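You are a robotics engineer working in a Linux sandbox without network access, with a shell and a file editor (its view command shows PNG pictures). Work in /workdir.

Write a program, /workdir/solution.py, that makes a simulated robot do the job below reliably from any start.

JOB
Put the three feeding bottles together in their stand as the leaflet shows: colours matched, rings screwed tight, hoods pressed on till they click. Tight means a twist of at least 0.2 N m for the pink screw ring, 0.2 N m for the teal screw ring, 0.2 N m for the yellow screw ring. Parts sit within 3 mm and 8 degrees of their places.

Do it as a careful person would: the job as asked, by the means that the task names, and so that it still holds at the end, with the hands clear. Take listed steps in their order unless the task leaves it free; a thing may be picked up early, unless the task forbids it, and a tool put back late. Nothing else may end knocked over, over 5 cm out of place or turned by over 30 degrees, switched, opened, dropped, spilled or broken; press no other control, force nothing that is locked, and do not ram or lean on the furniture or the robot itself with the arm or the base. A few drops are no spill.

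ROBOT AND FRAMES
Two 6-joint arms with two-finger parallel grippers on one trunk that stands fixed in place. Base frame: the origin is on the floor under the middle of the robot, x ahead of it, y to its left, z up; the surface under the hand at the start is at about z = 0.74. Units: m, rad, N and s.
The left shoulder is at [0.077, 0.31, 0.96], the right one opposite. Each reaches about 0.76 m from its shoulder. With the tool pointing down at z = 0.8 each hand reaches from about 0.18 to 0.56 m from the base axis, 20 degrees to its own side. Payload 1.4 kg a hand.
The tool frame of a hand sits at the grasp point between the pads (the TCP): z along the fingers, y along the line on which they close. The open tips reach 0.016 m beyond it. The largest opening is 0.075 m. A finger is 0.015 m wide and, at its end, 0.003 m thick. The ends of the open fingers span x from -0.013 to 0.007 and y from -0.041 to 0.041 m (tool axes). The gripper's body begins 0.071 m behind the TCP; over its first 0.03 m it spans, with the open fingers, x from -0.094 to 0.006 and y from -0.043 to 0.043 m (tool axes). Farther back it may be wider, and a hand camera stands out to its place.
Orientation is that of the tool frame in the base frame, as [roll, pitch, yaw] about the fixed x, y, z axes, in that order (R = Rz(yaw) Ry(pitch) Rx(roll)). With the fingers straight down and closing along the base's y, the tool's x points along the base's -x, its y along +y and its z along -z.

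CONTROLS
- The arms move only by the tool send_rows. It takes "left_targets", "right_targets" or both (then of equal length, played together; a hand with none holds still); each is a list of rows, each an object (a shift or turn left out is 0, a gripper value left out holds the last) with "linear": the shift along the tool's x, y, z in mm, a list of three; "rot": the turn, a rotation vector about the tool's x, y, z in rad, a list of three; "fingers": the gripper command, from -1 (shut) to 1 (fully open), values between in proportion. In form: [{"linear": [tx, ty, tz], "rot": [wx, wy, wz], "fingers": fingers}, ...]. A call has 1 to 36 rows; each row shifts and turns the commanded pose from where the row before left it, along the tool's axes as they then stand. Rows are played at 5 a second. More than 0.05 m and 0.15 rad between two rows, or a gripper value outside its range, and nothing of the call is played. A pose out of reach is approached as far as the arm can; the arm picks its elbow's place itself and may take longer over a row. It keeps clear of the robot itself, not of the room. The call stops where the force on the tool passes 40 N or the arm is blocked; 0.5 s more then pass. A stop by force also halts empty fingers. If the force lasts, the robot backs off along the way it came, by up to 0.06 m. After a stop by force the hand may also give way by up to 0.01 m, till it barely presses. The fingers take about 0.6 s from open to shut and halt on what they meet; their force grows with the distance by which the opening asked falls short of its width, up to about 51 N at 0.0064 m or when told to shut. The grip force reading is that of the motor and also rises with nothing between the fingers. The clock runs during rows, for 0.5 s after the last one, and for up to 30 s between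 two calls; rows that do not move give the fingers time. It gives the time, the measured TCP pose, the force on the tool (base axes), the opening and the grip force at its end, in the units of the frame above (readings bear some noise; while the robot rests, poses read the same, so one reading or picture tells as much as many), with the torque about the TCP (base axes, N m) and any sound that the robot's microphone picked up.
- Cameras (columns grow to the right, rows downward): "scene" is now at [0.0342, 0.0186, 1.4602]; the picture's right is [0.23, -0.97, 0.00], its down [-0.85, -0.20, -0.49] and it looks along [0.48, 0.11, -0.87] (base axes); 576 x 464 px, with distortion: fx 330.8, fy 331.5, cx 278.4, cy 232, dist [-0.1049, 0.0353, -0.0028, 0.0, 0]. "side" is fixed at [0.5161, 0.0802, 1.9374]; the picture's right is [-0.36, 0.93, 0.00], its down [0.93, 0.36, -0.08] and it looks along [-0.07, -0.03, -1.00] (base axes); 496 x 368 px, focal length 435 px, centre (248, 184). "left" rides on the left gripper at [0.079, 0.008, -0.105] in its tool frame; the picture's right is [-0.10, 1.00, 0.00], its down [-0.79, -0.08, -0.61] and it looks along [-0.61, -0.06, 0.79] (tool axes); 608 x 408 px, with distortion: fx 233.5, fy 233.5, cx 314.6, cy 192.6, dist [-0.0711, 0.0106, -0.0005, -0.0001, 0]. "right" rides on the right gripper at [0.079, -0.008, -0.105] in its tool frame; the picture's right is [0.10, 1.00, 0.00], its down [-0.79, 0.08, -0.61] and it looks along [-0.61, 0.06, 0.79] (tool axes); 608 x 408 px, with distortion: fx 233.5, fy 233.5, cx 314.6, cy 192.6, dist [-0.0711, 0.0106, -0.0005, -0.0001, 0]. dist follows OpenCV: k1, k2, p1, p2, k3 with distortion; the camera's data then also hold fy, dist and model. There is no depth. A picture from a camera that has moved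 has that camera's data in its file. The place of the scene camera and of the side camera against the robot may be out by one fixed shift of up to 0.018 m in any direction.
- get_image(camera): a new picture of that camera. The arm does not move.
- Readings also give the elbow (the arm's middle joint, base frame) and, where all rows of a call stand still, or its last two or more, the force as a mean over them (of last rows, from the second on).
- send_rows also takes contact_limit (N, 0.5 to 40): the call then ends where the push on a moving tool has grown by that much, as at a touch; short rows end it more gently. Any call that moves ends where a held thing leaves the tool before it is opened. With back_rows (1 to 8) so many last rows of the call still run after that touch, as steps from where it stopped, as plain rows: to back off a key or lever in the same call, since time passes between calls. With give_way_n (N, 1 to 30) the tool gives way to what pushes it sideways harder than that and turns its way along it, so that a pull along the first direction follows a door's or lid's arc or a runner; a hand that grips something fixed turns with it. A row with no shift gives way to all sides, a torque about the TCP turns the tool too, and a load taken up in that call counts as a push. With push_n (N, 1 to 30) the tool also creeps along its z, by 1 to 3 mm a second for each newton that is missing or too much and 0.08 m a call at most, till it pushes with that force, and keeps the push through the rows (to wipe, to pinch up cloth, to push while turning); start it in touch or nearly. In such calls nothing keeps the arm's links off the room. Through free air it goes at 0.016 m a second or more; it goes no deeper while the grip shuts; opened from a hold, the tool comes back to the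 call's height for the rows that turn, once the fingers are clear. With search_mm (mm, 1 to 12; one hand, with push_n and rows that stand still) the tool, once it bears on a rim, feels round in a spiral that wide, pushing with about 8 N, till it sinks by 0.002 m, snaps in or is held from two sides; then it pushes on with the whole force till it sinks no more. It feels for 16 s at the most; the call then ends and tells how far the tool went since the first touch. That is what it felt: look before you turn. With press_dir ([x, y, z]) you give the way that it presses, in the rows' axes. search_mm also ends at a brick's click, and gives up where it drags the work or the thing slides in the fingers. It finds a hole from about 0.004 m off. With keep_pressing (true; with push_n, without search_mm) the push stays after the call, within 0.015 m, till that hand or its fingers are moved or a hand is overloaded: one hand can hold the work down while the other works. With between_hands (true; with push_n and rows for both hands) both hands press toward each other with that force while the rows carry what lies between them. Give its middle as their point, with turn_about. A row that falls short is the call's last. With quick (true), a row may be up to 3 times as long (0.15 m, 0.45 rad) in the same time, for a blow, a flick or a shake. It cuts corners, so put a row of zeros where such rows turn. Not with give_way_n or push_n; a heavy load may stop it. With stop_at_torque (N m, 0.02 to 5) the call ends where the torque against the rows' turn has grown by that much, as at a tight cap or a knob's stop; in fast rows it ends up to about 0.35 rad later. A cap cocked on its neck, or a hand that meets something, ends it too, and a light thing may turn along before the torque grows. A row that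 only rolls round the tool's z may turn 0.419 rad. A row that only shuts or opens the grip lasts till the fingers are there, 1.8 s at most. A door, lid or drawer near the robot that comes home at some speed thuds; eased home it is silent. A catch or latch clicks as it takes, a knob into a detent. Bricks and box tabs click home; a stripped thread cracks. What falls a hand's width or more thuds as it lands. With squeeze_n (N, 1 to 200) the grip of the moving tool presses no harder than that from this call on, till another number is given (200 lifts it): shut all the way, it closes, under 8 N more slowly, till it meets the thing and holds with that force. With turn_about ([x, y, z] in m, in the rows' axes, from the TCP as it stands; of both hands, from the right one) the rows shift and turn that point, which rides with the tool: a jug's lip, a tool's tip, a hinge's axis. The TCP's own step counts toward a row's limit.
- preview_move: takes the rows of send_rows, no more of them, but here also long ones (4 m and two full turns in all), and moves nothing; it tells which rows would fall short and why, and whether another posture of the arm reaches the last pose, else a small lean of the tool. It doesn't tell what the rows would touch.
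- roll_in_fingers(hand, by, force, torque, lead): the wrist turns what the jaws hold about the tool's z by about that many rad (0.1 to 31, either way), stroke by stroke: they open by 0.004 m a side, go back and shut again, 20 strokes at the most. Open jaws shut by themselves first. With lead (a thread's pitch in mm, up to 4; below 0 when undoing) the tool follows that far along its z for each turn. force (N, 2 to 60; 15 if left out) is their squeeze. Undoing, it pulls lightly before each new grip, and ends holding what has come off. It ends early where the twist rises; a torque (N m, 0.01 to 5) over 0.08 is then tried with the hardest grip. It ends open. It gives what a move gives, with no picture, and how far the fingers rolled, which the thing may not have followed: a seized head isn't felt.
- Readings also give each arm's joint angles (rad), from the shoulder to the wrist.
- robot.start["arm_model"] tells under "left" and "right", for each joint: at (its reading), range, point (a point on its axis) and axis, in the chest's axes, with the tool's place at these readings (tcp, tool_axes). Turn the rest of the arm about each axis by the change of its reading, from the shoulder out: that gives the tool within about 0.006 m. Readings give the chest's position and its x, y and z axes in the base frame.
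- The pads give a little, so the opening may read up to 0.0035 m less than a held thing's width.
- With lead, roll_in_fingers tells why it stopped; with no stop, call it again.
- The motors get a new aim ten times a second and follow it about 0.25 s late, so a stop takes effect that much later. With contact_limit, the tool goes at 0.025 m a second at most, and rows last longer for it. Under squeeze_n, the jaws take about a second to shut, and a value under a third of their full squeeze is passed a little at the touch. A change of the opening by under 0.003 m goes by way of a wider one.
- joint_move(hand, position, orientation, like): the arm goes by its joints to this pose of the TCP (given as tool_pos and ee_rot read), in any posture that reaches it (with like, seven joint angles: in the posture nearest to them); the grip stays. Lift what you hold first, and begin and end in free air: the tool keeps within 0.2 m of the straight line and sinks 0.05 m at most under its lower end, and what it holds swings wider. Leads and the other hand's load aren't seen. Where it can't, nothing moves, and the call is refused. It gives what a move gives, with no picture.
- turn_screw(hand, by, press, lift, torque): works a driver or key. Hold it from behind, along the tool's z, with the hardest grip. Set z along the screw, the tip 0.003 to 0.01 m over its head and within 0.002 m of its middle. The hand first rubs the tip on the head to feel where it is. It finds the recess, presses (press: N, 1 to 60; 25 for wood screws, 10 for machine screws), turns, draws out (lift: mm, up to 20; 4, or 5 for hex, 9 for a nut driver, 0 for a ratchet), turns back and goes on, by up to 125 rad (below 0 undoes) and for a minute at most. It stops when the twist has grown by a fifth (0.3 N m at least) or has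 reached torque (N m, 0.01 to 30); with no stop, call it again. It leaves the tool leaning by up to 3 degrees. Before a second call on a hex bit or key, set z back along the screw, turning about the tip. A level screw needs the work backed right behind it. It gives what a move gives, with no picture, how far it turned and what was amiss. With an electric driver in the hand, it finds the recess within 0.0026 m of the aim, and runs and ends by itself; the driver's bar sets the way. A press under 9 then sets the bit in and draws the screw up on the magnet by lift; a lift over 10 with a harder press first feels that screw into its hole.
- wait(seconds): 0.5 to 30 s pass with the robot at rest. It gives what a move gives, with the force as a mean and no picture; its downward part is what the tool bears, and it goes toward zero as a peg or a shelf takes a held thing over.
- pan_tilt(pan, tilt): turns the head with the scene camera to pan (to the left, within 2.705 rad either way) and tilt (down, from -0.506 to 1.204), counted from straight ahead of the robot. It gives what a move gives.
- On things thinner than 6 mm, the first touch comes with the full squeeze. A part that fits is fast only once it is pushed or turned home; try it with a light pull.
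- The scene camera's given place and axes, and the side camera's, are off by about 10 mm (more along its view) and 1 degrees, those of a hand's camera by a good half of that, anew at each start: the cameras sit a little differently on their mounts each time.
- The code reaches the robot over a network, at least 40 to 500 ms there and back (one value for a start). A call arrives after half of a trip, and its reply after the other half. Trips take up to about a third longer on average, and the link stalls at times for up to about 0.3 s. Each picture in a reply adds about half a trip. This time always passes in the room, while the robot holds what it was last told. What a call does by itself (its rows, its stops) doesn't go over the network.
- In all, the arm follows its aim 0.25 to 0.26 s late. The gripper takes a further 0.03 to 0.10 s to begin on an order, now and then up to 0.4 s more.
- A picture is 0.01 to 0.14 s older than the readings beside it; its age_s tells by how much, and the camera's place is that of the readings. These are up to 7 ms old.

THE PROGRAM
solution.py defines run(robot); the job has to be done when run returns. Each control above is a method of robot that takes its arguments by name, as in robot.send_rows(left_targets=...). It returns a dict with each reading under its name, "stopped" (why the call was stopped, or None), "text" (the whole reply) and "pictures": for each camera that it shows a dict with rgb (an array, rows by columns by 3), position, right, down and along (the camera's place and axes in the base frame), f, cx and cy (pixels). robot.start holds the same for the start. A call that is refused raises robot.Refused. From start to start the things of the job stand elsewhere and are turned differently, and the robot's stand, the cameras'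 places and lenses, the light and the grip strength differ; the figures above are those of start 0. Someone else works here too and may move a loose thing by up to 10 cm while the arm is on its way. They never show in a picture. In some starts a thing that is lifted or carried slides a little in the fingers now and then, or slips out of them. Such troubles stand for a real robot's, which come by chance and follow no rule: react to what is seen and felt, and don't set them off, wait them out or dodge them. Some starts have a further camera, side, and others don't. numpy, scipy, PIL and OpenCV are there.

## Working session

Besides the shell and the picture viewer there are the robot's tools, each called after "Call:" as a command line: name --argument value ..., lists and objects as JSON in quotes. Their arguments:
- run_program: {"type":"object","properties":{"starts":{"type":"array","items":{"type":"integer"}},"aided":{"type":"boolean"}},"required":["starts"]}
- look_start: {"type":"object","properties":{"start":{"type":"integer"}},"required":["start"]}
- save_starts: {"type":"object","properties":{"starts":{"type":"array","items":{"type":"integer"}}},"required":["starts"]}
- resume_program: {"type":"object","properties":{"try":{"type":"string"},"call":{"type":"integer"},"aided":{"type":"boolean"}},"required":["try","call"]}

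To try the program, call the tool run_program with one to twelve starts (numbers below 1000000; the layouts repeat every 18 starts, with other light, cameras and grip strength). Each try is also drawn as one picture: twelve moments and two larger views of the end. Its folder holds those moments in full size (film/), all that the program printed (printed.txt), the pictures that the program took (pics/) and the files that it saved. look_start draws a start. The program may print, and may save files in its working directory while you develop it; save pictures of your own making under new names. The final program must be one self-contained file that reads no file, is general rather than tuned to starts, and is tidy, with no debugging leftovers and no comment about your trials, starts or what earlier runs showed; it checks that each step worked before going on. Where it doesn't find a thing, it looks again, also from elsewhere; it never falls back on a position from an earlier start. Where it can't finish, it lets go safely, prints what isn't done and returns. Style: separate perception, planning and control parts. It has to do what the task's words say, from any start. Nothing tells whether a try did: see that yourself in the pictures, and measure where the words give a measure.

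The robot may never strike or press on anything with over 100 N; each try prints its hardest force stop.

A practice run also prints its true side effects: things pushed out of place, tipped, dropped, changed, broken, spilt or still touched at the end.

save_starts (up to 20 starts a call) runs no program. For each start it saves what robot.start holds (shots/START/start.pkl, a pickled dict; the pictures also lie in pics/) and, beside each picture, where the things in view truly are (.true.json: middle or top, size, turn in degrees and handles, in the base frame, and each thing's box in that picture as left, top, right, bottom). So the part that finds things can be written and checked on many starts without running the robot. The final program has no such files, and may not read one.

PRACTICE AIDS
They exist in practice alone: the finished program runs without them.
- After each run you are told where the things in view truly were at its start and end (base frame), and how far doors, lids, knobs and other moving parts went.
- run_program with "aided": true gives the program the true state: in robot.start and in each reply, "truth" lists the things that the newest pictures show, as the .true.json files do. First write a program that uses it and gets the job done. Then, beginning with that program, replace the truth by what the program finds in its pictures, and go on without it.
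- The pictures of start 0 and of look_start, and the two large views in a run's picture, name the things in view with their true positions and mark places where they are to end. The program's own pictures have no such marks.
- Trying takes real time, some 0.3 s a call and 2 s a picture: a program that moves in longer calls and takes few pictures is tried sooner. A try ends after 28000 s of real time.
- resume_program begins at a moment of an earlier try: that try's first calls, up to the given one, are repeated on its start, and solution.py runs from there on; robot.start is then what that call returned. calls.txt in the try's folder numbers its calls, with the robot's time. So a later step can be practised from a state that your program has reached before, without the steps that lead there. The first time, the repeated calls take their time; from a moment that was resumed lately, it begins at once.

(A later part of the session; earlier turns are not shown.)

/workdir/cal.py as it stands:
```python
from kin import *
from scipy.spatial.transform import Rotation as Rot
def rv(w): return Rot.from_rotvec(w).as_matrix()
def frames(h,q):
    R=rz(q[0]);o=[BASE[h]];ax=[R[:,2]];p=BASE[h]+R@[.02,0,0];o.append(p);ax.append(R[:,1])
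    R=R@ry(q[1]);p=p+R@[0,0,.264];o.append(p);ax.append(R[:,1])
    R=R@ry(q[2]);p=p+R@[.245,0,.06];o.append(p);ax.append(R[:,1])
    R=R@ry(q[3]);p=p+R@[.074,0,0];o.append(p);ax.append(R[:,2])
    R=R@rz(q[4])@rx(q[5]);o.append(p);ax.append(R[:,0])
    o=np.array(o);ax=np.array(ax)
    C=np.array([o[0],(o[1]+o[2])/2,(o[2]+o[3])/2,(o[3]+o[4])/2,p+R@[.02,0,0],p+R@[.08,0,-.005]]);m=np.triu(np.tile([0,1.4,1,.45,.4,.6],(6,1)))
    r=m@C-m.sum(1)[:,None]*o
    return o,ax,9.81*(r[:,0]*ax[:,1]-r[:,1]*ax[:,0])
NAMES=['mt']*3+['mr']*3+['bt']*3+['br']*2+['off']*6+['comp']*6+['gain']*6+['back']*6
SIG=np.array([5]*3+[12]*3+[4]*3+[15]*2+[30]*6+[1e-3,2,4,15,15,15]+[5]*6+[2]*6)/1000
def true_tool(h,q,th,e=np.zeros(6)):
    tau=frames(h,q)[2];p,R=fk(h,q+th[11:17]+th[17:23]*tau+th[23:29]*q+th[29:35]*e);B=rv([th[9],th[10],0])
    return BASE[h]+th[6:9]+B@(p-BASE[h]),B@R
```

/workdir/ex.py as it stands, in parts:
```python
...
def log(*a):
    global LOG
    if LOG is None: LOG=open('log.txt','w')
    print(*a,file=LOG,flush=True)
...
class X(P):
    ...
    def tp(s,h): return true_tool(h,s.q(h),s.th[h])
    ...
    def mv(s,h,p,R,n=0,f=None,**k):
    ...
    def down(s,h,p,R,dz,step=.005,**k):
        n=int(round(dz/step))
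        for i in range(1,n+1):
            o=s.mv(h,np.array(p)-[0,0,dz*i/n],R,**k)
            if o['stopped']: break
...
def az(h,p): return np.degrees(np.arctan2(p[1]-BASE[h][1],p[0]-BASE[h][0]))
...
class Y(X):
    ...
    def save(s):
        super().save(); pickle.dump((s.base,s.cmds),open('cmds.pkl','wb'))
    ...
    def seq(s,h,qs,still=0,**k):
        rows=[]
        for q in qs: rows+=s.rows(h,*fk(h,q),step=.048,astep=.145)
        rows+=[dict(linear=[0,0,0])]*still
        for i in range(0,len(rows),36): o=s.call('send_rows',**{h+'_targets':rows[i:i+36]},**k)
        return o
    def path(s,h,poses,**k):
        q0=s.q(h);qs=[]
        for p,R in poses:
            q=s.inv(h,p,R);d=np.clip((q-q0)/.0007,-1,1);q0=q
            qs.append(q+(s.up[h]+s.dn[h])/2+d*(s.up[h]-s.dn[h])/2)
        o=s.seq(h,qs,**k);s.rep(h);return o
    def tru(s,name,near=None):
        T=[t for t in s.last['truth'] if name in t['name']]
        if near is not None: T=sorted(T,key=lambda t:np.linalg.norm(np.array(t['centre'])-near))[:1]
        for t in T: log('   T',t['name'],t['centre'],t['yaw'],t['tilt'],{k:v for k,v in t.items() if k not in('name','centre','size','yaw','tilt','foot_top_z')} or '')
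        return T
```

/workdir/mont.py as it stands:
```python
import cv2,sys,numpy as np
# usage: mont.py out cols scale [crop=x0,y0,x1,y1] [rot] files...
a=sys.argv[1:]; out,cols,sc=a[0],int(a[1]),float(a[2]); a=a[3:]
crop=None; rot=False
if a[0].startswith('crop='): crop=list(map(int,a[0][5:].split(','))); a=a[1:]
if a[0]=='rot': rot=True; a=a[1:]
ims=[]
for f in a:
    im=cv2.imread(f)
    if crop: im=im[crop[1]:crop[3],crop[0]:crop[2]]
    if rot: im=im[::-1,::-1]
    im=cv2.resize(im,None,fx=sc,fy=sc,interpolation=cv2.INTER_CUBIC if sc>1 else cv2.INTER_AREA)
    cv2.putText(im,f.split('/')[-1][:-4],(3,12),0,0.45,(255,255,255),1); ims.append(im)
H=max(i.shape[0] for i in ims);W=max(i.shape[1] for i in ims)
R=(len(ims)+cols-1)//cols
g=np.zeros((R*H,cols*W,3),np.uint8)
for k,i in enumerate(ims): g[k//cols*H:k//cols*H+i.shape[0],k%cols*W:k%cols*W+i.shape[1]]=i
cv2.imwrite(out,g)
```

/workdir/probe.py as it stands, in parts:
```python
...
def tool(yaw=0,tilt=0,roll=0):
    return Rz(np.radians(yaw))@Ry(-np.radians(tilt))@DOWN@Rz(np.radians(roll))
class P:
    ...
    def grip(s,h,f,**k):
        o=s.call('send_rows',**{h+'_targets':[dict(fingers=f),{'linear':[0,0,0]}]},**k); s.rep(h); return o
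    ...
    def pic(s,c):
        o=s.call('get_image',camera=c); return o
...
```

Call:
resume_program --try "006_start14" --call 59 --aided true

```text
start 14: the program ran to its end; ended at 270 s after 46 calls; force stops 0; side effects: teal feeder handles is still touched; picture: runs/008_start14/film.png
truly, at the start (base frame, m): white bottle stand middle [0.455, 0.125, 0.754], turned -90.0 degrees; pink feeding bottle middle [0.644, 0.374, 0.802], turned 0.0 degrees; pink handle collar middle [0.522, 0.507, 0.775], turned -90.0 degrees; vent straw middle [0.336, -0.011, 0.753], turned -149.0 degrees; teat middle [0.554, -0.017, 0.76], turned 16.0 degrees; teal feeding bottle middle [0.522, 0.39, 0.806], turned -90.0 degrees; teal handle collar middle [0.325, 0.181, 0.767], turned -43.0 degrees; vent straw middle [0.641, -0.27, 0.753], turned -147.0 degrees; teat middle [0.392, -0.223, 0.764], turned -90.0 degrees; yellow feeding bottle middle [0.353, 0.448, 0.806], turned 101.0 degrees; yellow handle collar middle [0.272, 0.419, 0.767], turned 95.0 degrees; vent straw middle [0.529, -0.387, 0.753], turned -61.0 degrees; teat middle [0.697, -0.321, 0.76], turned -131.0 degrees; pink screw ring middle [0.428, -0.398, 0.75], turned -156.0 degrees; pink teat hood middle [0.643, -0.171, 0.766], turned 26.0 degrees; teal screw ring middle [0.257, -0.05, 0.75], turned 91.0 degrees
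truly, at the end (base frame, m): white bottle stand middle [0.455, 0.125, 0.754], turned -90.0 degrees; pink feeding bottle middle [0.644, 0.374, 0.802], turned 0.0 degrees; pink handle collar middle [0.522, 0.507, 0.775], turned -90.0 degrees; vent straw middle [0.336, -0.011, 0.753], turned -149.0 degrees; teat middle [0.554, -0.017, 0.76], turned 16.0 degrees; teal feeding bottle middle [0.46, 0.125, 0.808], turned -158.0 degrees; teal handle collar middle [0.416, 0.216, 0.941], turned -34.0 degrees; vent straw middle [0.641, -0.27, 0.753], turned -147.0 degrees; teat middle [0.392, -0.223, 0.764], turned -90.0 degrees; yellow feeding bottle middle [0.353, 0.448, 0.806], turned 101.0 degrees; yellow handle collar middle [0.272, 0.419, 0.767], turned 95.0 degrees; vent straw middle [0.529, -0.387, 0.753], turned -61.0 degrees; teat middle [0.697, -0.321, 0.76], turned -131.0 degrees; pink screw ring middle [0.428, -0.398, 0.75], turned -156.0 degrees; pink teat hood middle [0.643, -0.171, 0.766], turned 26.0 degrees; teal screw ring middle [0.257, -0.05, 0.75], turned 91.0 degrees
```

```bash
cd /workdir; cat runs/008*/log.txt
```

```text
60 l t76 [459.7 126.6 967.5] e [  3 -17  30 -18  -7  -2] F [-3.6, 1.4, -1.5] T [-0.01, -0.04, 0.0] gap 0.0555 10.2
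a [[-0.4, 0.8, -1.2], [0.2, -1.2, 1.8], [0.6, -1.4, -1.0], [1.4, -0.2, 0.2]]
     [[2, 5, 1, 5, 0, 3], [-1, 3, -3, 4, 3, -6], [-2, 3, 5, -6, -1, -3], [-2, 6, -3, -4, 4, -7]]
a [[-1.1, 0.4, -1.6], [0.4, -0.6, 0.9], [0.4, 0.1, 0.9], [0.4, -0.5, -0.2]]
     [[-1, 4, 4, 5, 3, -2], [-1, 1, 6, 0, 0, -3], [-1, -1, 7, -2, 2, -2], [-2, 2, 5, -1, 2, -2]]
a [[0.5, 1.4, -0.9], [0.4, -0.9, -0.7], [-0.4, -0.6, -0.2], [0.1, -0.9, -0.2]]
     [[4, 2, 5, -2, 0, -1], [1, 4, 5, -5, 2, -2], [0, 4, 5, -4, 2, -5], [-1, 4, 5, -6, 3, -5]]
b [[0.3, -1.1, -1.8], [-0.7, 0.8, 1.4], [0.4, -0.5, 1.1], [0.2, -1.0, -0.6]]
     [[-3, 3, 7, -8, 3, -5], [-1, 1, 5, -1, 2, -4], [-3, 2, 1, -2, 4, -7], [-4, 5, 2, -4, 1, -5]]
b [[-0.5, -1.0, -1.6], [0.1, -0.3, 0.6], [-1.0, 0.4, -0.9], [-0.1, 0.4, 0.8]]
     [[-1, 2, 7, -3, -1, -8], [-3, 2, 6, -1, 2, -5], [-3, 0, 13, -4, 1, 0], [-3, -1, 10, -2, 3, -2]]
b [[0.1, -0.4, -1.5], [-0.0, -0.9, 1.2], [-0.1, 0.4, -1.5], [0.3, 0.3, 0.3]]
     [[0, 4, 4, -2, -1, -4], [-2, 6, -4, 4, 0, -3], [-2, 6, 4, -2, 3, -5], [0, 1, 10, -8, 0, 0]]
c [[-0.4, -1.6, -1.7], [1.4, 1.4, -0.1], [1.2, -0.0, 1.0], [-0.6, 1.4, -0.8]]
     [[-4, 0, 12, -11, 1, -1], [0, 6, 3, -4, 1, 0], [0, 7, -1, -3, 1, -2], [2, 6, 4, -2, 0, -1]]
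c [[1.7, -0.9, -3.1], [-1.1, -0.3, 2.9], [-0.7, 1.0, -0.6], [0.8, -0.8, 0.4]]
     [[1, 9, 2, -7, -1, -2], [-1, 2, 3, -4, -1, -3], [1, 6, 2, -1, -2, 2], [0, 6, 0, -6, -2, 1]]
c [[0.2, -0.3, -1.5], [0.5, 0.2, -0.9], [0.6, -0.5, 0.7], [-0.0, 0.5, 0.2]]
     [[-1, 3, 7, -5, 2, -1], [0, 4, 9, -9, 2, -4], [-1, 6, 3, -5, 0, 0], [0, 5, 4, -5, 3, -6]]
```

```bash
cd /workdir; cat >> ex.py <<'EOF'
    def trim(s,h,p,a=np.zeros(3),n=4,tol=.0004):
        f=np.array([4.5,14,11,7.5,7.5,6])/1000;E=[]
        if not hasattr(s,'bias'): s.bias={g:np.array([0,-2,-5,3,-1,3])/1000 for g in BASE}
        for it in range(n+1):
            q=s.q(h);t,R=s.tp(h);x=t+R@a;e=(p-x)[:2];E.append(np.round(e*1000,1).tolist())
            if np.linalg.norm(e)<tol or it==n: break
            o,ax,_=frames(h,q);J=np.cross(ax,x-o).T[:2];d=np.zeros(6);d[3:5]=np.linalg.solve(J[:,3:5],e)
            d[np.abs(d)<.001]=0
            s.seq(h,[q+d+s.bias[h]+np.sign(d)*f]);E.append(('j',np.round(d[3:5]*1000).astype(int).tolist(),np.round((s.q(h)-q)*1000).astype(int).tolist()))
        log('   trim',*E)
EOF
cat > solution.py <<'EOF'
import sys; sys.path.insert(0,'/workdir')
from ex import *
def run(robot):
    s=Y(robot,14,('006',59));h='left';rng=np.random.default_rng(0)
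    try:
        s.grip(h,-1,squeeze_n=40)
        t,R0=s.tp(h);a=R0.T@(np.array([.461,.123,t[2]-.0058])-t);R0=tool(-90,10)
        s.mv(h,[.46,.125,.97],R0)
        for k in range(5):
            p=np.array([.45,.125,.97])+rng.normal(0,.03,3)*[1,2,0];R=tool(az(h,p)+rng.uniform(-60,60),rng.uniform(10,30))
            s.mv(h,p,R);s.trim(h,p+rng.normal(0,.001,3),tol=.0003)
        rim=np.array([.4603,.1253,.870])
        def at(c,W=np.eye(3)): return c-W@R0@a,W@R0
        s.mv(h,*at(rim+.09*Z));s.mv(h,*at(rim+.04*Z))
        for err in([0,0,0],[2,0,0],[-2,0,0],[0,2,0],[0,-2,0],[0,2,2],[0,-2,-2]):
            log('== tilt',err);r=rim+np.array(err)/1000;L=np.array([-1.,0,0]);W=lambda d:rv(np.cross(Z,L)*np.radians(d))
            s.mv(h,*at(r+.02*Z+.004*L,W(14)),1)
            s.mv(h,*at(r+.002*Z+.004*L,W(14)));s.tru('teal f')
            s.path(h,[at(r+.002*Z+d*L,W(14)) for d in np.linspace(.003,-.002,6)]);s.tru('teal f')
            s.path(h,[at(r+(.002-.005*u)*Z-.002*L,W(14*(1-u))) for u in np.linspace(.1,1,10)])
            s.path(h,[at(r+(-.003-.012*u)*Z-.002*L*(1-u)) for u in np.linspace(.1,1,6)]);s.tru('teal f');s.tru('teal h')
            s.path(h,[at(r+u*Z) for u in np.linspace(-.01,.02,6)])
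    finally: s.save()
EOF
```

```text
(no output)
```

Call:
resume_program --try "006_start14" --call 59 --aided true

```text
start 14: the program ran to its end; ended at 203 s after 75 calls; force stops 0; side effects: teal feeder handles is still touched; picture: runs/009_start14/film.png
truly, at the start (base frame, m): white bottle stand middle [0.455, 0.125, 0.754], turned -90.0 degrees; pink feeding bottle middle [0.644, 0.374, 0.802], turned 0.0 degrees; pink handle collar middle [0.522, 0.507, 0.775], turned -90.0 degrees; vent straw middle [0.336, -0.011, 0.753], turned -149.0 degrees; teat middle [0.554, -0.017, 0.76], turned 16.0 degrees; teal feeding bottle middle [0.522, 0.39, 0.806], turned -90.0 degrees; teal handle collar middle [0.325, 0.181, 0.767], turned -43.0 degrees; vent straw middle [0.641, -0.27, 0.753], turned -147.0 degrees; teat middle [0.392, -0.223, 0.764], turned -90.0 degrees; yellow feeding bottle middle [0.353, 0.448, 0.806], turned 101.0 degrees; yellow handle collar middle [0.272, 0.419, 0.767], turned 95.0 degrees; vent straw middle [0.529, -0.387, 0.753], turned -61.0 degrees; teat middle [0.697, -0.321, 0.76], turned -131.0 degrees; pink screw ring middle [0.428, -0.398, 0.75], turned -156.0 degrees; pink teat hood middle [0.643, -0.171, 0.766], turned 26.0 degrees; teal screw ring middle [0.257, -0.05, 0.75], turned 91.0 degrees
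truly, at the end (base frame, m): white bottle stand middle [0.455, 0.125, 0.754], turned -90.0 degrees; pink feeding bottle middle [0.644, 0.374, 0.802], turned 0.0 degrees; pink handle collar middle [0.522, 0.507, 0.775], turned -90.0 degrees; vent straw middle [0.336, -0.011, 0.753], turned -149.0 degrees; teat middle [0.554, -0.017, 0.76], turned 16.0 degrees; teal feeding bottle middle [0.459, 0.125, 0.808], turned -152.0 degrees; teal handle collar middle [0.464, 0.122, 0.87], turned -90.0 degrees; vent straw middle [0.641, -0.27, 0.753], turned -147.0 degrees; teat middle [0.392, -0.223, 0.764], turned -90.0 degrees; yellow feeding bottle middle [0.353, 0.448, 0.806], turned 101.0 degrees; yellow handle collar middle [0.272, 0.419, 0.767], turned 95.0 degrees; vent straw middle [0.529, -0.387, 0.753], turned -61.0 degrees; teat middle [0.697, -0.321, 0.76], turned -131.0 degrees; pink screw ring middle [0.428, -0.398, 0.75], turned -156.0 degrees; pink teat hood middle [0.643, -0.171, 0.766], turned 26.0 degrees; teal screw ring middle [0.257, -0.05, 0.75], turned 91.0 degrees
```

```bash
cd /workdir; cat runs/009*/log.txt | sed 's/ T \[.*//'
```

```text
60 l t76 [461.4 125.  880.4] e [ 0 14  5  4  3 -3] F [0.3, -0.5, 0.2]
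61 l t77 [461.1 125.7 972.7] e [ -1 -10  17 -14  -2  -2] F [-2.7, 1.4, 0.1]
62 l t79 [455.  115.9 969.1] e [-6 14 -6  0 10 -1] F [2.2, -0.6, 0.2]
   trim [-0.8, 2.5] ('j', [7, 12], [-1, 2, -2, 13, 11, 2]) [1.0, 0.1] ('j', [-3, 3], [-1, 1, -2, 0, 4, 0]) [0.7, 0.2] ('j', [-2, 3], [1, -1, 1, -1, -2, 1]) [0.7, 0.2] ('j', [-2, 3], [0, -2, 2, -3, 1, -1]) [0.5, -0.1]
67 l t84 [430.3  48.8 969.2] e [  6  -2   0  -2   8 -10] F [-1.8, 0.9, -0.2]
   trim [-1.7, -1.0] ('j', [4, -10], [3, -2, -3, 9, -7, 0]) [-0.5, -1.9] ('j', [-3, -11], [1, 1, -10, 5, -12, 1]) [-0.4, -0.2] ('j', [0, -2], [0, -1, -3, 0, 0, -1]) [-0.8, 0.2] ('j', [3, -2], [1, 2, -4, 9, -4, 1]) [0.3, -0.4]
72 l t92 [434.2 106.3 970.4] e [-3 -8  5 -1 -5  7] F [-1.6, 1.0, -2.0]
   trim [0.9, -0.9] ('j', [-5, -2], [-1, 2, -5, -4, -6, -1]) [-0.3, 1.2] ('j', [3, 5], [0, -2, 3, 8, 5, 0]) [1.7, -0.8] ('j', [-7, 0], [-2, 1, -2, -5, -2, 0]) [0.7, 1.0] ('j', [0, 7], [0, -1, 0, 2, 6, -1]) [0.7, -0.1]
77 l t100 [477.9 129.1 971.2] e [ -5  11 -10   7 -12   5] F [0.1, -0.8, 0.7]
   trim [-0.6, 0.5] ('j', [3, 1], [-2, 0, 1, 5, 2, 2]) [0.7, 0.2] ('j', [-2, 3], [0, 1, -2, -2, 2, -1]) [-0.1, 0.4] ('j', [1, 2], [0, -1, 1, 7, 2, 1]) [1.6, -0.8] ('j', [-7, 0], [-2, 2, -12, -4, 1, -2]) [-1.3, 1.5]
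82 l t108 [446.1 156.1 969.9] e [ -4  17 -13  11   4 -11] F [2.1, -0.4, 1.2]
   trim [-1.0, 2.1] ('j', [7, 10], [-1, 0, 1, 11, 10, 1]) [1.1, 0.1] ('j', [-4, 3], [0, 0, 0, -4, 1, 0]) [0.1, 0.1]
85 l t113 [461.6 126.5 967.3] e [  4  -4  -7   4   6 -10] F [-1.1, -0.1, 0.2]
86 l t114 [462.3 126.5 914.9] e [  3  25 -24  17  -6  -8] F [2.1, -1.5, 1.5]
== tilt [0, 0, 0]
88 l t118 [455.5 126.9 894.9] e [  0  16 -10  10   7 -12] F [-1.2, 0.6, -0.6]
      [[0.8, -0.1, -0.8], [0.2, -0.5, -0.8]]
89 l t118 [456.1 126.2 880.1] e [ -2 -20  -6   3   1 -15] F [0.2, 0.8, 1.1]
   T teal feeding bottle [0.46, 0.125, 0.808] -158.0 0 
90 l t120 [460.5 127.2 877.1] e [ -4 -10  11  -2   2 -10] F [-1.4, 1.3, 0.3]
   T teal feeding bottle [0.461, 0.125, 0.808] -157.0 1 
91 l t123 [463.1 127.1 873.3] e [-3 -7  2  2  4 -9] F [-2.1, 0.5, -0.9]
92 l t125 [460.3 127.  859.6] e [  2 -10  -7   8  -1   3] F [-0.1, 0.3, 1.2]
   T teal feeding bottle [0.46, 0.125, 0.808] -155.0 0 
   T teal handle collar [0.46, 0.125, 0.834] -90.0 1 
93 l t127 [461.8 127.2 894.4] e [-1 21  7 -7  1 -4] F [0.2, -0.9, -0.8]
== tilt [2, 0, 0]
95 l t130 [458.4 126.  894.9] e [  2  19 -13   9  -1  -6] F [0.7, -1.1, 0.2]
      [[1.0, -0.7, -0.6], [1.1, -1.3, -0.8]]
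96 l t131 [458.7 126.  878.3] e [  3  -9 -19  10  -7   3] F [1.2, -0.3, 1.2]
   T teal feeding bottle [0.46, 0.124, 0.808] -155.0 0 
97 l t133 [463.2 127.2 877.6] e [-5 -7  4  4  2 -6] F [-1.3, 1.0, -0.3]
   T teal feeding bottle [0.462, 0.124, 0.809] -154.0 2 
98 l t136 [465.7 127.1 873.2] e [-5 -8  4 -2  7 -7] F [-2.6, 1.6, -0.7]
99 l t138 [460.3 126.8 858.6] e [ -1  -8 -10  12  -2  -4] F [1.2, -1.1, 1.9]
   T teal feeding bottle [0.46, 0.125, 0.808] -154.0 0 
   T teal handle collar [0.46, 0.125, 0.833] -89.0 1 
100 l t140 [463.9 127.  894.5] e [  0  22  10 -11  -3  -4] F [-0.6, 0.1, -0.9]
== tilt [-2, 0, 0]
102 l t143 [454.7 126.8 895.3] e [  5  22 -17   9  -4  -5] F [0.5, -1.3, -0.7]
      [[1.4, 0.7, -0.1], [1.5, -0.6, -0.5]]
103 l t144 [453.3 127.  877.3] e [  3 -12 -14   7  -6   2] F [-0.1, -0.1, 0.8]
   T teal feeding bottle [0.46, 0.124, 0.808] -154.0 0 
104 l t146 [460.5 126.2 877.5] e [ -5  -1  -5   6   1 -10] F [-1.2, 0.6, -0.4]
   T teal feeding bottle [0.461, 0.124, 0.808] -155.0 1 
105 l t149 [462.3 127.6 871.5] e [ -3  -8  10 -11   7 -10] F [-3.0, 0.5, 0.3]
106 l t151 [459.7 127.  859.2] e [  3  -4 -24  13  -2   4] F [-0.1, 0.4, 0.1]
   T teal feeding bottle [0.46, 0.125, 0.808] -154.0 0 
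   T teal handle collar [0.46, 0.125, 0.834] -90.0 1 
107 l t153 [461.4 127.  896.7] e [ 1 25  2 -7 -1  0] F [0.8, 0.2, -0.7]
== tilt [0, 2, 0]
108 l t155 [455.8 128.8 895.1] e [  4  25 -20  12  -8   3] F [2.0, -1.1, 0.0]
      [[0.5, -0.5, -0.6]]
109 l t156 [457.3 128.7 875.4] e [  2  -4 -18   3  -5  -9] F [0.0, -0.2, 0.0]
   T teal feeding bottle [0.46, 0.125, 0.808] -154.0 0 
110 l t158 [462.7 128.7 876.5] e [ -3  -6   7  -8   0 -10] F [-2.4, 0.6, -0.5]
   T teal feeding bottle [0.461, 0.125, 0.809] -154.0 2 
111 l t161 [464.  129.  871.8] e [-4 -4  2 -3  6 -9] F [-3.7, 2.3, -0.9]
112 l t163 [460.8 127.9 859.5] e [  0  -7 -20  11  -4   3] F [-0.2, -0.2, 1.3]
   T teal feeding bottle [0.46, 0.125, 0.808] -154.0 0 
   T teal handle collar [0.461, 0.126, 0.834] -90.0 1 
113 l t165 [462.8 128.  896.4] e [-1 29 -4 -1 -4 -1] F [0.1, 0.3, -0.5]
== tilt [0, -2, 0]
115 l t168 [456.4 125.3 894.9] e [  1  25 -19   1  -2 -10] F [1.3, -1.2, 0.1]
      [[1.3, -0.3, -0.9], [1.2, -0.0, -0.9]]
116 l t168 [455.8 124.9 875.3] e [  4  -8 -16   3  -2 -12] F [-0.2, 0.9, -0.3]
   T teal feeding bottle [0.46, 0.125, 0.808] -154.0 0 
117 l t170 [463.  124.9 875.9] e [-3 -3  6 -9  1 -9] F [-0.9, -0.1, -0.3]
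   T teal feeding bottle [0.462, 0.123, 0.809] -154.0 3 
118 l t173 [465.1 124.7 871.2] e [-3  2 -6  0  4 -8] F [-3.2, 1.4, -0.6]
119 l t175 [459.9 125.5 858.6] e [  2  -2 -27  20  -1   3] F [0.5, -0.8, 3.6]
   T teal feeding bottle [0.459, 0.124, 0.808] -153.0 0 
   T teal handle collar [0.46, 0.124, 0.833] -90.0 1 
120 l t177 [465.1 124.4 896.3] e [  2  37 -12  -1  -3   0] F [-0.7, 0.1, -1.2]
== tilt [0, 2, 2]
122 l t180 [456.9 128.7 897. ] e [  6  28 -22   8 -11 -10] F [2.1, -1.1, 0.1]
      [[1.2, 0.1, -0.5], [1.6, -0.7, -0.8]]
123 l t181 [455.6 128.9 876.7] e [  5  -2 -26  11 -10  -8] F [-0.1, 0.8, 0.5]
   T teal feeding bottle [0.459, 0.125, 0.808] -154.0 0 
124 l t183 [464.2 128.2 878.3] e [-3  1 -1 -5 -1 -6] F [-1.7, -0.1, -0.6]
   T teal feeding bottle [0.462, 0.125, 0.809] -153.0 3 
125 l t186 [465.2 128.8 873.5] e [-3 -2  0 -5  4 -8] F [-2.4, 1.0, -0.9]
126 l t188 [460.8 129.1 858.9] e [  3   2 -30  14  -4   3] F [-0.1, -0.5, 2.3]
   T teal feeding bottle [0.46, 0.126, 0.808] -152.0 1 
   T teal handle collar [0.46, 0.127, 0.833] -90.0 1 
127 l t190 [464.1 128.6 901.1] e [ 2 32 -9  2 -3  0] F [-0.5, -0.6, -1.1]
== tilt [0, -2, -2]
129 l t193 [456.4 125.5 892.4] e [  6  32 -24   9  -8  -4] F [1.6, -1.1, 0.1]
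      [[0.8, 0.2, -1.3], [1.1, 0.2, -1.3]]
130 l t194 [455.7 126.1 872.2] e [  8  -2 -26  10  -3  10] F [-0.1, 0.3, 1.8]
   T teal feeding bottle [0.46, 0.125, 0.808] -151.0 0 
131 l t196 [464.2 124.9 873.3] e [-2  3 -1 -6  0 -8] F [-2.0, 0.4, -0.4]
   T teal feeding bottle [0.462, 0.123, 0.809] -151.0 3 
132 l t199 [465.4 125.1 868.9] e [-3  0  0 -6  5 -3] F [-2.2, 0.2, -0.9]
133 l t201 [460.2 125.7 857.9] e [  3  -3 -37  25  -1   5] F [1.7, -0.7, 5.7]
   T teal feeding bottle [0.46, 0.125, 0.808] -152.0 0 
   T teal handle collar [0.46, 0.124, 0.832] -90.0 1 
134 l t203 [464.4 124.5 896.7] e [ 1 33 -3 -5  0 -2] F [-1.4, 1.3, -1.5]
```

```bash
cd /workdir; cat > solution.py <<'EOF'
import sys; sys.path.insert(0,'/workdir')
from ex import *
def run(robot):
    s=Y(robot,14,('009',92));h='left'
    try:
        p,R=s.tp(h);p=np.array([.4603,.127,.8596]);R=tool(-90,10)
        s.down(h,p,R,.009,.003);s.tru('teal h');s.grip(h,1);s.mv(h,p+.04*Z,R);s.mv(h,p+.1*Z,R);s.tru('teal h')
        rim=np.array([.4603,.1253,.870]);Rl=tool(-30,40)
        s.mv(h,rim+[-.07,.07,.06],Rl);s.mv(h,rim+[-.05,.11,.03],tool(-60,30));s.pic(h)
        h='right';u=rz(np.radians(-149))@rx(np.radians(76))[:,2];c=np.array([.336,-.011,.753])+.030*u
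        R=tool(121,-20);t=c-.006*R[:,2]
        s.mv(h,t+.15*Z,R);s.mv(h,t+.05*Z,R,1);s.pic(h);s.mv(h,t,R,2);s.pic(h);s.grip(h,-1,squeeze_n=15);s.pic(h);s.tru('straw',c)
        s.mv(h,t+.05*Z,R);s.mv(h,t+.2*Z,R);s.pic(h);s.tru('straw',c)
        R=tool(47,56);t=rim-.006*R[:,2]
        s.mv(h,t+[-.06,-.06,.12],R);s.mv(h,t+.09*Z,R,1);s.pic(h);s.pic('left');s.tru('straw',t)
        s.mv(h,t+.05*Z,R);s.mv(h,t+.016*Z,R,2);s.pic(h);s.pic('left');s.tru('straw',t)
        s.grip(h,1);s.mv(h,t+.08*Z,R);s.pic(h);s.pic('left');s.tru('straw',t)
        c=np.array([.554,-.017,.740]);R=tool(az(h,c),25);g=.005*Z-.016*R[:,2]
        s.mv(h,c+.2*Z,R);s.mv(h,c+g+.06*Z,R,1);s.pic(h);s.mv(h,c+g+.02*Z,R);s.mv(h,c+g,R,2);s.pic(h);s.grip(h,-1,squeeze_n=12);s.pic(h);s.tru('teat',c)
        s.mv(h,c+g+.05*Z,R);s.mv(h,c+g+.2*Z,R);s.pic(h);T=s.tru('teat',c+.2*Z)
        t,Rt=s.tp(h);a=Rt.T@(np.array(T[0]['centre'])-.02*Z-t);log(a)
        R=tool(47,25);t=rim-R@a
        s.mv(h,t+.07*Z,R);s.mv(h,t+.02*Z,R,2);s.pic(h);s.pic('left');s.tru('teat',t)
        s.down(h,t+.02*Z,R,.02);s.tru('teat',t);s.pic(h);s.grip(h,1);s.mv(h,t+.03*Z,R);s.mv(h,t+.09*Z,R);s.pic(h);s.pic('left');s.tru('teat',t);s.tru('straw',t)
        c=np.array([.257,-.05,.740]);R=tool(az(h,c),20);g=.002*Z-.016*R[:,2]
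        s.mv(h,c+.2*Z,R);s.mv(h,c+g+.06*Z,R,1);s.pic(h);s.mv(h,c+g+.02*Z,R);s.mv(h,c+g,R,2);s.pic(h);s.grip(h,-1,squeeze_n=30);s.pic(h);s.tru('teal s')
        s.mv(h,c+g+.05*Z,R);s.mv(h,c+g+.22*Z,R);s.pic(h);T=s.tru('teal s')
        t,Rt=s.tp(h);a=Rt.T@(np.array(T[0]['centre'])-.01*Z-t);log(a)
        R=tool(47,20);t=rim-R@a
        s.mv(h,t+.07*Z,R);s.mv(h,t+.05*Z,R,1);s.pic(h);s.mv(h,t+.02*Z,R,2);s.pic(h);s.pic('left');s.tru('teal s')
        for i in range(1,9):
            s.mv(h,t+(.02-.004*i)*Z,R);s.tru('teal s')
        s.tru('teat',t);s.pic(h);s.pic('left')
    finally: s.save()
EOF
```

```text
(no output)
```

Call:
resume_program --try "009_start14" --call 92 --aided true

```text
start 14: the program crashed; ended at 159 s after 20 calls; force stops 0; side effects: feeder vent is still touched; picture: runs/010_start14/film.png
truly, at the start (base frame, m): white bottle stand middle [0.455, 0.125, 0.754], turned -90.0 degrees; pink feeding bottle middle [0.644, 0.374, 0.802], turned 0.0 degrees; pink handle collar middle [0.522, 0.507, 0.775], turned -90.0 degrees; vent straw middle [0.336, -0.011, 0.753], turned -149.0 degrees; teat middle [0.554, -0.017, 0.76], turned 16.0 degrees; teal feeding bottle middle [0.522, 0.39, 0.806], turned -90.0 degrees; teal handle collar middle [0.325, 0.181, 0.767], turned -43.0 degrees; vent straw middle [0.641, -0.27, 0.753], turned -147.0 degrees; teat middle [0.392, -0.223, 0.764], turned -90.0 degrees; yellow feeding bottle middle [0.353, 0.448, 0.806], turned 101.0 degrees; yellow handle collar middle [0.272, 0.419, 0.767], turned 95.0 degrees; vent straw middle [0.529, -0.387, 0.753], turned -61.0 degrees; teat middle [0.697, -0.321, 0.76], turned -131.0 degrees; pink screw ring middle [0.428, -0.398, 0.75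], turned -156.0 degrees; pink teat hood middle [0.643, -0.171, 0.766], turned 26.0 degrees; teal screw ring middle [0.257, -0.05, 0.75], turned 91.0 degrees
truly, at the end (base frame, m): white bottle stand middle [0.455, 0.125, 0.754], turned -90.0 degrees; pink feeding bottle middle [0.644, 0.374, 0.802], turned 0.0 degrees; pink handle collar middle [0.522, 0.507, 0.775], turned -90.0 degrees; vent straw middle [0.337, -0.011, 0.803], turned -150.0 degrees; teat middle [0.554, -0.017, 0.76], turned 16.0 degrees; teal feeding bottle middle [0.459, 0.125, 0.808], turned -155.0 degrees; teal handle collar middle [0.459, 0.125, 0.825], turned -91.0 degrees; vent straw middle [0.641, -0.27, 0.753], turned -147.0 degrees; teat middle [0.392, -0.223, 0.764], turned -90.0 degrees; yellow feeding bottle middle [0.353, 0.448, 0.806], turned 101.0 degrees; yellow handle collar middle [0.272, 0.419, 0.767], turned 95.0 degrees; vent straw middle [0.529, -0.387, 0.753], turned -61.0 degrees; teat middle [0.697, -0.321, 0.76], turned -131.0 degrees; pink screw ring middle [0.428, -0.398, 0.75], turned -156.0 degrees; pink teat hood middle [0.643, -0.171, 0.766], turned 26.0 degrees; teal screw ring middle [0.257, -0.05, 0.75], turned 91.0 degrees
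Traceback (most recent call last):
  File "solution.py", line 13, in run
    s.mv(h,t+.05*Z,R);s.mv(h,t+.2*Z,R);s.pic(h);s.tru('straw',c)
                      ~~~~^^^^^^^^^^^^
  File "/workdir/ex.py", line 40, in mv
    q=s.inv(h,p,R);E=[]
  File "/workdir/ex.py", line 32, in inv
    assert (q>LO).all() and (q<HI).all(),q
           ^^^^^^^^^^^^^^^^^^^^^^^^^^^^^
AssertionError: [ 1.10523167  0.80494266 -0.74050791  1.65389102 -0.29592818 -1.00465787]
```

```bash
cd /workdir; cat runs/010*/log.txt | sed 's/ T \[.*\] gap/ g/'; ls runs/010*/pics/*.png | xargs -n1 basename | tr '\n' ' '
```

```text
93 l t126 [460.5 127.2 859.4] e [  1  -3 -12  18   0  -5] F [-1.2, 0.0, 1.2] g 0.0549 36.6
94 l t127 [460.  127.3 858.1] e [  0 -16 -17  26   1  -5] F [-2.5, 0.6, 3.1] g 0.055 37.0
95 l t128 [460.  127.1 858. ] e [  1 -20 -23  35  -1  -5] F [-0.5, 0.1, 4.3] g 0.055 36.7
   T teal handle collar [0.46, 0.125, 0.833] -90.0 1 
96 l t130 [460.2 127.2 859. ] e [  1 -20 -26  39  -1  -6] F [-0.3, 0.4, -0.2] g 0.075 0.1
97 l t132 [461.2 126.3 896.5] e [-1 29 -6  4  0 -5] F [-0.4, 0.6, -1.4] g 0.075 0.0
98 l t133 [460.4 127.5 958.2] e [-3 15 10 -5  0 -5] F [-2.5, 0.1, -1.5] g 0.075 0.1
   T teal handle collar [0.459, 0.125, 0.825] -91.0 0 
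99 l t137 [393.2 193.1 932.5] e [ -6  19 -20  12   6   7] F [1.9, -0.5, 0.9] g 0.075 0.1
100 l t140 [411.9 235.4 899. ] e [-4 -4  6 -7  9 -5] F [-2.4, 0.2, -0.9] g 0.075 0.0
102 r t147 [320.1  16.5 917.1] e [ -4 -10   2   0   9  10] F [-1.3, -1.8, -0.8] g 0.075 0.1
104 r t150 [320.2  16.1 815.4] e [ 1 12  4 -8  6  3] F [-0.4, -0.6, -0.8] g 0.075 0.0
      [[-0.4, 0.7, -0.9], [0.2, 0.4, -0.5]]
108 r t153 [318.7  15.  763.9] e [  1   0  21 -13  -4  -6] F [-0.6, -2.5, -0.1] g 0.075 0.2
      [[0.3, 0.9, -0.7], [-0.1, -2.0, -2.1], [-1.3, -0.7, -2.0]]
110 r t157 [319.8  15.3 764.8] e [-1  1 14 -9 -6 -2] F [0.1, -1.0, 0.1] g 0.0404 15.4
   T vent straw [0.337, -0.01, 0.753] -150.0 76 
112 r t159 [319.4  15.5 814.8] e [  0  11  21 -14   9   9] F [-0.5, -0.5, -0.5] g 0.0404 16.0
126_left.png 131_right.png 135_right.png 138_right.png 
```

```bash
cd /workdir; python3 - <<'EOF'
s=open('solution.py').read().split('\n')
s[3]="    s=Y(robot,14,('010',112));h='right'"
s[5:13]=["        rim=np.array([.4595,.1253,.870]);u=rz(np.radians(-149))@rx(np.radians(76))[:,2];c=np.array([.336,-.011,.753])+.030*u","        s.mv(h,c+.17*Z,tool(90,20));s.pic(h);s.tru('straw',c)"]
open('solution.py','w').write('\n'.join(s))
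EOF
```

```text
(no output)
```

Call:
resume_program --try "010_start14" --call 112 --aided true

```text
start 14: the program crashed; ended at 177 s after 16 calls; force stops 0; side effects: none; picture: runs/011_start14/film.png
truly, at the start (base frame, m): white bottle stand middle [0.455, 0.125, 0.754], turned -90.0 degrees; pink feeding bottle middle [0.644, 0.374, 0.802], turned 0.0 degrees; pink handle collar middle [0.522, 0.507, 0.775], turned -90.0 degrees; vent straw middle [0.336, -0.011, 0.753], turned -149.0 degrees; teat middle [0.554, -0.017, 0.76], turned 16.0 degrees; teal feeding bottle middle [0.522, 0.39, 0.806], turned -90.0 degrees; teal handle collar middle [0.325, 0.181, 0.767], turned -43.0 degrees; vent straw middle [0.641, -0.27, 0.753], turned -147.0 degrees; teat middle [0.392, -0.223, 0.764], turned -90.0 degrees; yellow feeding bottle middle [0.353, 0.448, 0.806], turned 101.0 degrees; yellow handle collar middle [0.272, 0.419, 0.767], turned 95.0 degrees; vent straw middle [0.529, -0.387, 0.753], turned -61.0 degrees; teat middle [0.697, -0.321, 0.76], turned -131.0 degrees; pink screw ring middle [0.428, -0.398, 0.75], turned -156.0 degrees; pink teat hood middle [0.643, -0.171, 0.766], turned 26.0 degrees; teal screw ring middle [0.257, -0.05, 0.75], turned 91.0 degrees
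truly, at the end (base frame, m): white bottle stand middle [0.455, 0.125, 0.754], turned -90.0 degrees; pink feeding bottle middle [0.644, 0.374, 0.802], turned 0.0 degrees; pink handle collar middle [0.522, 0.507, 0.775], turned -90.0 degrees; vent straw middle [0.46, 0.125, 0.841], turned 120.0 degrees; teat middle [0.554, -0.017, 0.76], turned 16.0 degrees; teal feeding bottle middle [0.459, 0.125, 0.808], turned -155.0 degrees; teal handle collar middle [0.458, 0.125, 0.825], turned -91.0 degrees; vent straw middle [0.641, -0.27, 0.753], turned -147.0 degrees; teat middle [0.392, -0.223, 0.764], turned -90.0 degrees; yellow feeding bottle middle [0.353, 0.448, 0.806], turned 101.0 degrees; yellow handle collar middle [0.272, 0.419, 0.767], turned 95.0 degrees; vent straw middle [0.529, -0.387, 0.753], turned -61.0 degrees; teat middle [0.697, -0.321, 0.76], turned -131.0 degrees; pink screw ring middle [0.428, -0.398, 0.75], turned -156.0 degrees; pink teat hood middle [0.643, -0.171, 0.766], turned 26.0 degrees; teal screw ring middle [0.257, -0.05, 0.75], turned 91.0 degrees
Traceback (most recent call last):
  File "solution.py", line 13, in run
    s.mv(h,c+.2*Z,R);s.mv(h,c+g+.06*Z,R,1);s.pic(h);s.mv(h,c+g+.02*Z,R);s.mv(h,c+g,R,2);s.pic(h);s.grip(h,-1,squeeze_n=12);s.pic(h);s.tru('teat',c)
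    ~~~~^^^^^^^^^^^^
  File "/workdir/ex.py", line 40, in mv
    q=s.inv(h,p,R);E=[]
  File "/workdir/ex.py", line 31, in inv
    q=ik(h,a,A,-1); b,B=true_tool(h,q,s.th[h]); a=a+p-b; A=R@B.T@A
                        ~~~~~~~~~^^^^^^^^^^^^^
  File "/workdir/cal.py", line 17, in true_tool
    tau=frames(h,q)[2];p,R=fk(h,q+th[11:17]+th[17:23]*tau+th[23:29]*q+th[29:35]*e);B=rv([th[9],th[10],0])
        ~~~~~~^^^^^
  File "/workdir/cal.py", line 5, in frames
    R=rz(q[0]);o=[BASE[h]];ax=[R[:,2]];p=BASE[h]+R@[.02,0,0];o.append(p);ax.append(R[:,1])
         ~^^^
TypeError: 'NoneType' object is not subscriptable
```

```bash
cd /workdir; cat runs/011*/log.txt | sed 's/ T \[.*\] gap/ g/'; ls runs/011*/pics/*.png | xargs -n1 basename | tr '\n' ' '
```

```text
113 r t161 [321.3  13.9 930.2] e [  5  13  -8  11 -12 -10] F [0.5, 0.1, 1.3] g 0.0404 15.3
   T vent straw [0.322, -0.004, 0.901] 171.0 37 
115 r t165 [396.6  61.8 993.4] e [  6  13 -10  14   3  -9] F [0.4, -0.1, 0.4] g 0.0404 15.3
117 r t168 [455.8 122.5 964.3] e [ 1 10 -7 -4 -6  4] F [1.7, 1.4, 0.0] g 0.0404 15.6
      [[1.5, 1.7, 1.6], [-0.3, 0.8, 1.0]]
   T vent straw [0.458, 0.124, 0.931] 123.0 3 
120 r t170 [455.  122.9 921.1] e [ 3 -9 -4  2  8  4] F [-0.2, -0.1, 1.1] g 0.0404 15.7
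122 r t172 [456.2 122.  889.6] e [ 4 -2  4  4  3  2] F [1.2, 2.2, -0.2] g 0.0404 15.8
      [[-1.1, 0.1, -1.0], [0.1, 0.4, 0.3]]
   T vent straw [0.459, 0.124, 0.857] 123.0 3 
125 r t174 [456.6 122.3 889.8] e [ 4 -1  4  2  2  0] F [-0.1, 0.5, 0.5] g 0.075 0.0
126 r t176 [457.5 122.7 953.6] e [ 4 15  7 -6  1 -6] F [1.0, 1.4, -0.4] g 0.075 0.1
   T vent straw [0.46, 0.125, 0.841] 120.0 0 
143_right.png 148_right.png 149_left.png 153_right.png 154_left.png 158_right.png 159_left.png 
```

```bash
cd /workdir; python3 - <<'EOF'
s=open('solution.py').read().split('\n')
s[3]="    s=Y(robot,14,('011',126));h='right'"
s[5:11]=["        rim=np.array([.4595,.1253,.870])"]
s='\n'.join(s).replace("az(h,c),25","az(h,c),33").replace("tool(47,25)","tool(47,33)").replace("az(h,c),20","az(h,c),28").replace("tool(47,20)","tool(47,28)").replace("c+.2*Z,R","c+.17*Z,R").replace("g+.2*Z","g+.17*Z").replace("t+.07*Z,R);s.mv(h,t+.05*Z","t+.055*Z,R);s.mv(h,t+.05*Z").replace("t+.09*Z","t+.07*Z")
open('solution.py','w').write(s)
from ex import *
for t in(25,28,33):
  for z in(.92,.94,.96): print(t,z,ik('right',np.array([.4595,.1253,z])-.016*tool(47,t)[:,2]*[1,1,0],tool(47,t)) is not None,end='; ')
EOF
python3 mont.py v/a.png 3 0.85 crop=100,0,560,330 runs/010*/pics/1{31,38}_right.png runs/011*/pics/{148_right,153_right,158_right,154_left}.png
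```

```text
25 0.92 False; 25 0.94 False; 25 0.96 False; 28 0.92 False; 28 0.94 False; 28 0.96 False; 33 0.92 True; 33 0.94 True; 33 0.96 True; 
```

View /workdir/v/a.png

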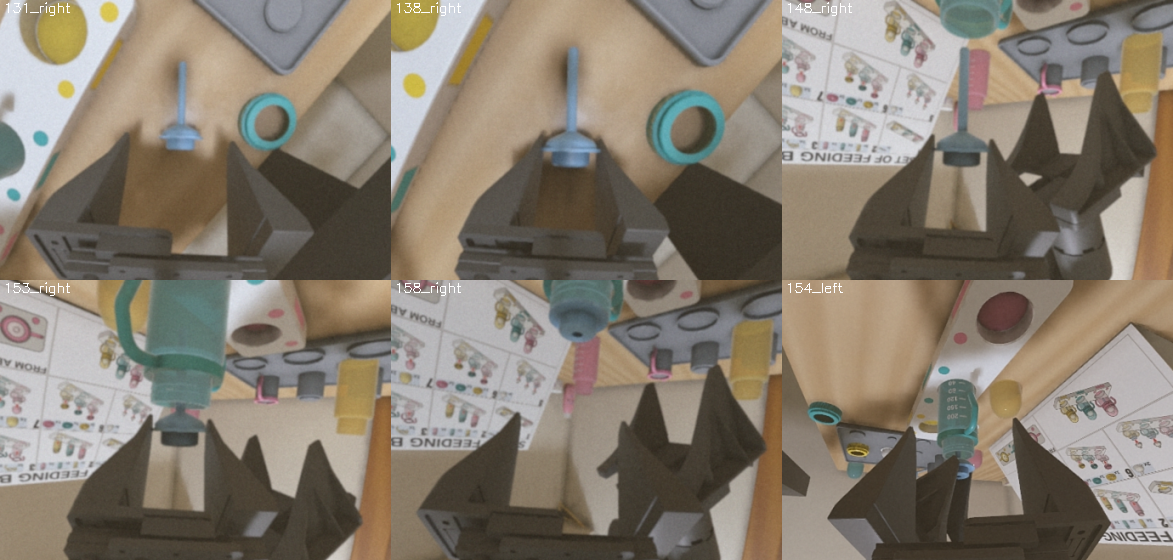

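```bash
cd /workdir; python3 - <<'EOF'
s=open('solution.py').read()
s=s.replace("az(h,c),33","az(h,c),35").replace("tool(47,33)","tool(47,35)").replace("az(h,c),28","az(h,c),0").replace("tool(47,28)","tool(-24,0)").replace("g+.22*Z","g+.17*Z")
s=s.replace("        c=np.array([.257","        s.mv(h,rim+[-.03,-.14,.0],tool(70,40));h='left';s.mv(h,[.36,.22,.96],tool(-40,15))\n        c=np.array([.257")
L=s.split('\n');L[-8:]=[l.replace("'left'","'right'") for l in L[-8:]]
open('solution.py','w').write('\n'.join(L))
EOF
```

```text
(no output)
```

Call:
resume_program --try "011_start14" --call 126 --aided true

```text
start 14: the program crashed; ended at 229 s after 44 calls; force stops 0; side effects: none; picture: runs/012_start14/film.png
truly, at the start (base frame, m): white bottle stand middle [0.455, 0.125, 0.754], turned -90.0 degrees; pink feeding bottle middle [0.644, 0.374, 0.802], turned 0.0 degrees; pink handle collar middle [0.522, 0.507, 0.775], turned -90.0 degrees; vent straw middle [0.336, -0.011, 0.753], turned -149.0 degrees; teat middle [0.554, -0.017, 0.76], turned 16.0 degrees; teal feeding bottle middle [0.522, 0.39, 0.806], turned -90.0 degrees; teal handle collar middle [0.325, 0.181, 0.767], turned -43.0 degrees; vent straw middle [0.641, -0.27, 0.753], turned -147.0 degrees; teat middle [0.392, -0.223, 0.764], turned -90.0 degrees; yellow feeding bottle middle [0.353, 0.448, 0.806], turned 101.0 degrees; yellow handle collar middle [0.272, 0.419, 0.767], turned 95.0 degrees; vent straw middle [0.529, -0.387, 0.753], turned -61.0 degrees; teat middle [0.697, -0.321, 0.76], turned -131.0 degrees; pink screw ring middle [0.428, -0.398, 0.75], turned -156.0 degrees; pink teat hood middle [0.643, -0.171, 0.766], turned 26.0 degrees; teal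 screw ring middle [0.257, -0.05, 0.75], turned 91.0 degrees
truly, at the end (base frame, m): white bottle stand middle [0.455, 0.125, 0.754], turned -90.0 degrees; pink feeding bottle middle [0.644, 0.374, 0.802], turned 0.0 degrees; pink handle collar middle [0.522, 0.507, 0.775], turned -90.0 degrees; vent straw middle [0.46, 0.126, 0.841], turned 120.0 degrees; teat middle [0.459, 0.125, 0.892], turned 31.0 degrees; teal feeding bottle middle [0.459, 0.125, 0.808], turned -155.0 degrees; teal handle collar middle [0.459, 0.125, 0.825], turned -90.0 degrees; vent straw middle [0.641, -0.27, 0.753], turned -147.0 degrees; teat middle [0.392, -0.223, 0.764], turned -90.0 degrees; yellow feeding bottle middle [0.353, 0.448, 0.806], turned 101.0 degrees; yellow handle collar middle [0.272, 0.419, 0.767], turned 95.0 degrees; vent straw middle [0.529, -0.387, 0.753], turned -61.0 degrees; teat middle [0.697, -0.321, 0.76], turned -131.0 degrees; pink screw ring middle [0.428, -0.398, 0.75], turned -156.0 degrees; pink teat hood middle [0.643, -0.171, 0.766], turned 26.0 degrees; teal screw ring middle [0.257, -0.05, 0.75], turned 91.0 degrees
Traceback (most recent call last):
  File "solution.py", line 20, in run
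    s.mv(h,t+.055*Z,R);s.mv(h,t+.05*Z,R,1);s.pic(h);s.mv(h,t+.02*Z,R,2);s.pic(h);s.pic('right');s.tru('teal s')
    ~~~~^^^^^^^^^^^^^^
  File "/workdir/ex.py", line 40, in mv
    q=s.inv(h,p,R);E=[]
  File "/workdir/ex.py", line 31, in inv
    q=ik(h,a,A,-1); b,B=true_tool(h,q,s.th[h]); a=a+p-b; A=R@B.T@A
                        ~~~~~~~~~^^^^^^^^^^^^^
  File "/workdir/cal.py", line 17, in true_tool
    tau=frames(h,q)[2];p,R=fk(h,q+th[11:17]+th[17:23]*tau+th[23:29]*q+th[29:35]*e);B=rv([th[9],th[10],0])
        ~~~~~~^^^^^
  File "/workdir/cal.py", line 5, in frames
    R=rz(q[0]);o=[BASE[h]];ax=[R[:,2]];p=BASE[h]+R@[.02,0,0];o.append(p);ax.append(R[:,1])
         ~^^^
TypeError: 'NoneType' object is not subscriptable
```

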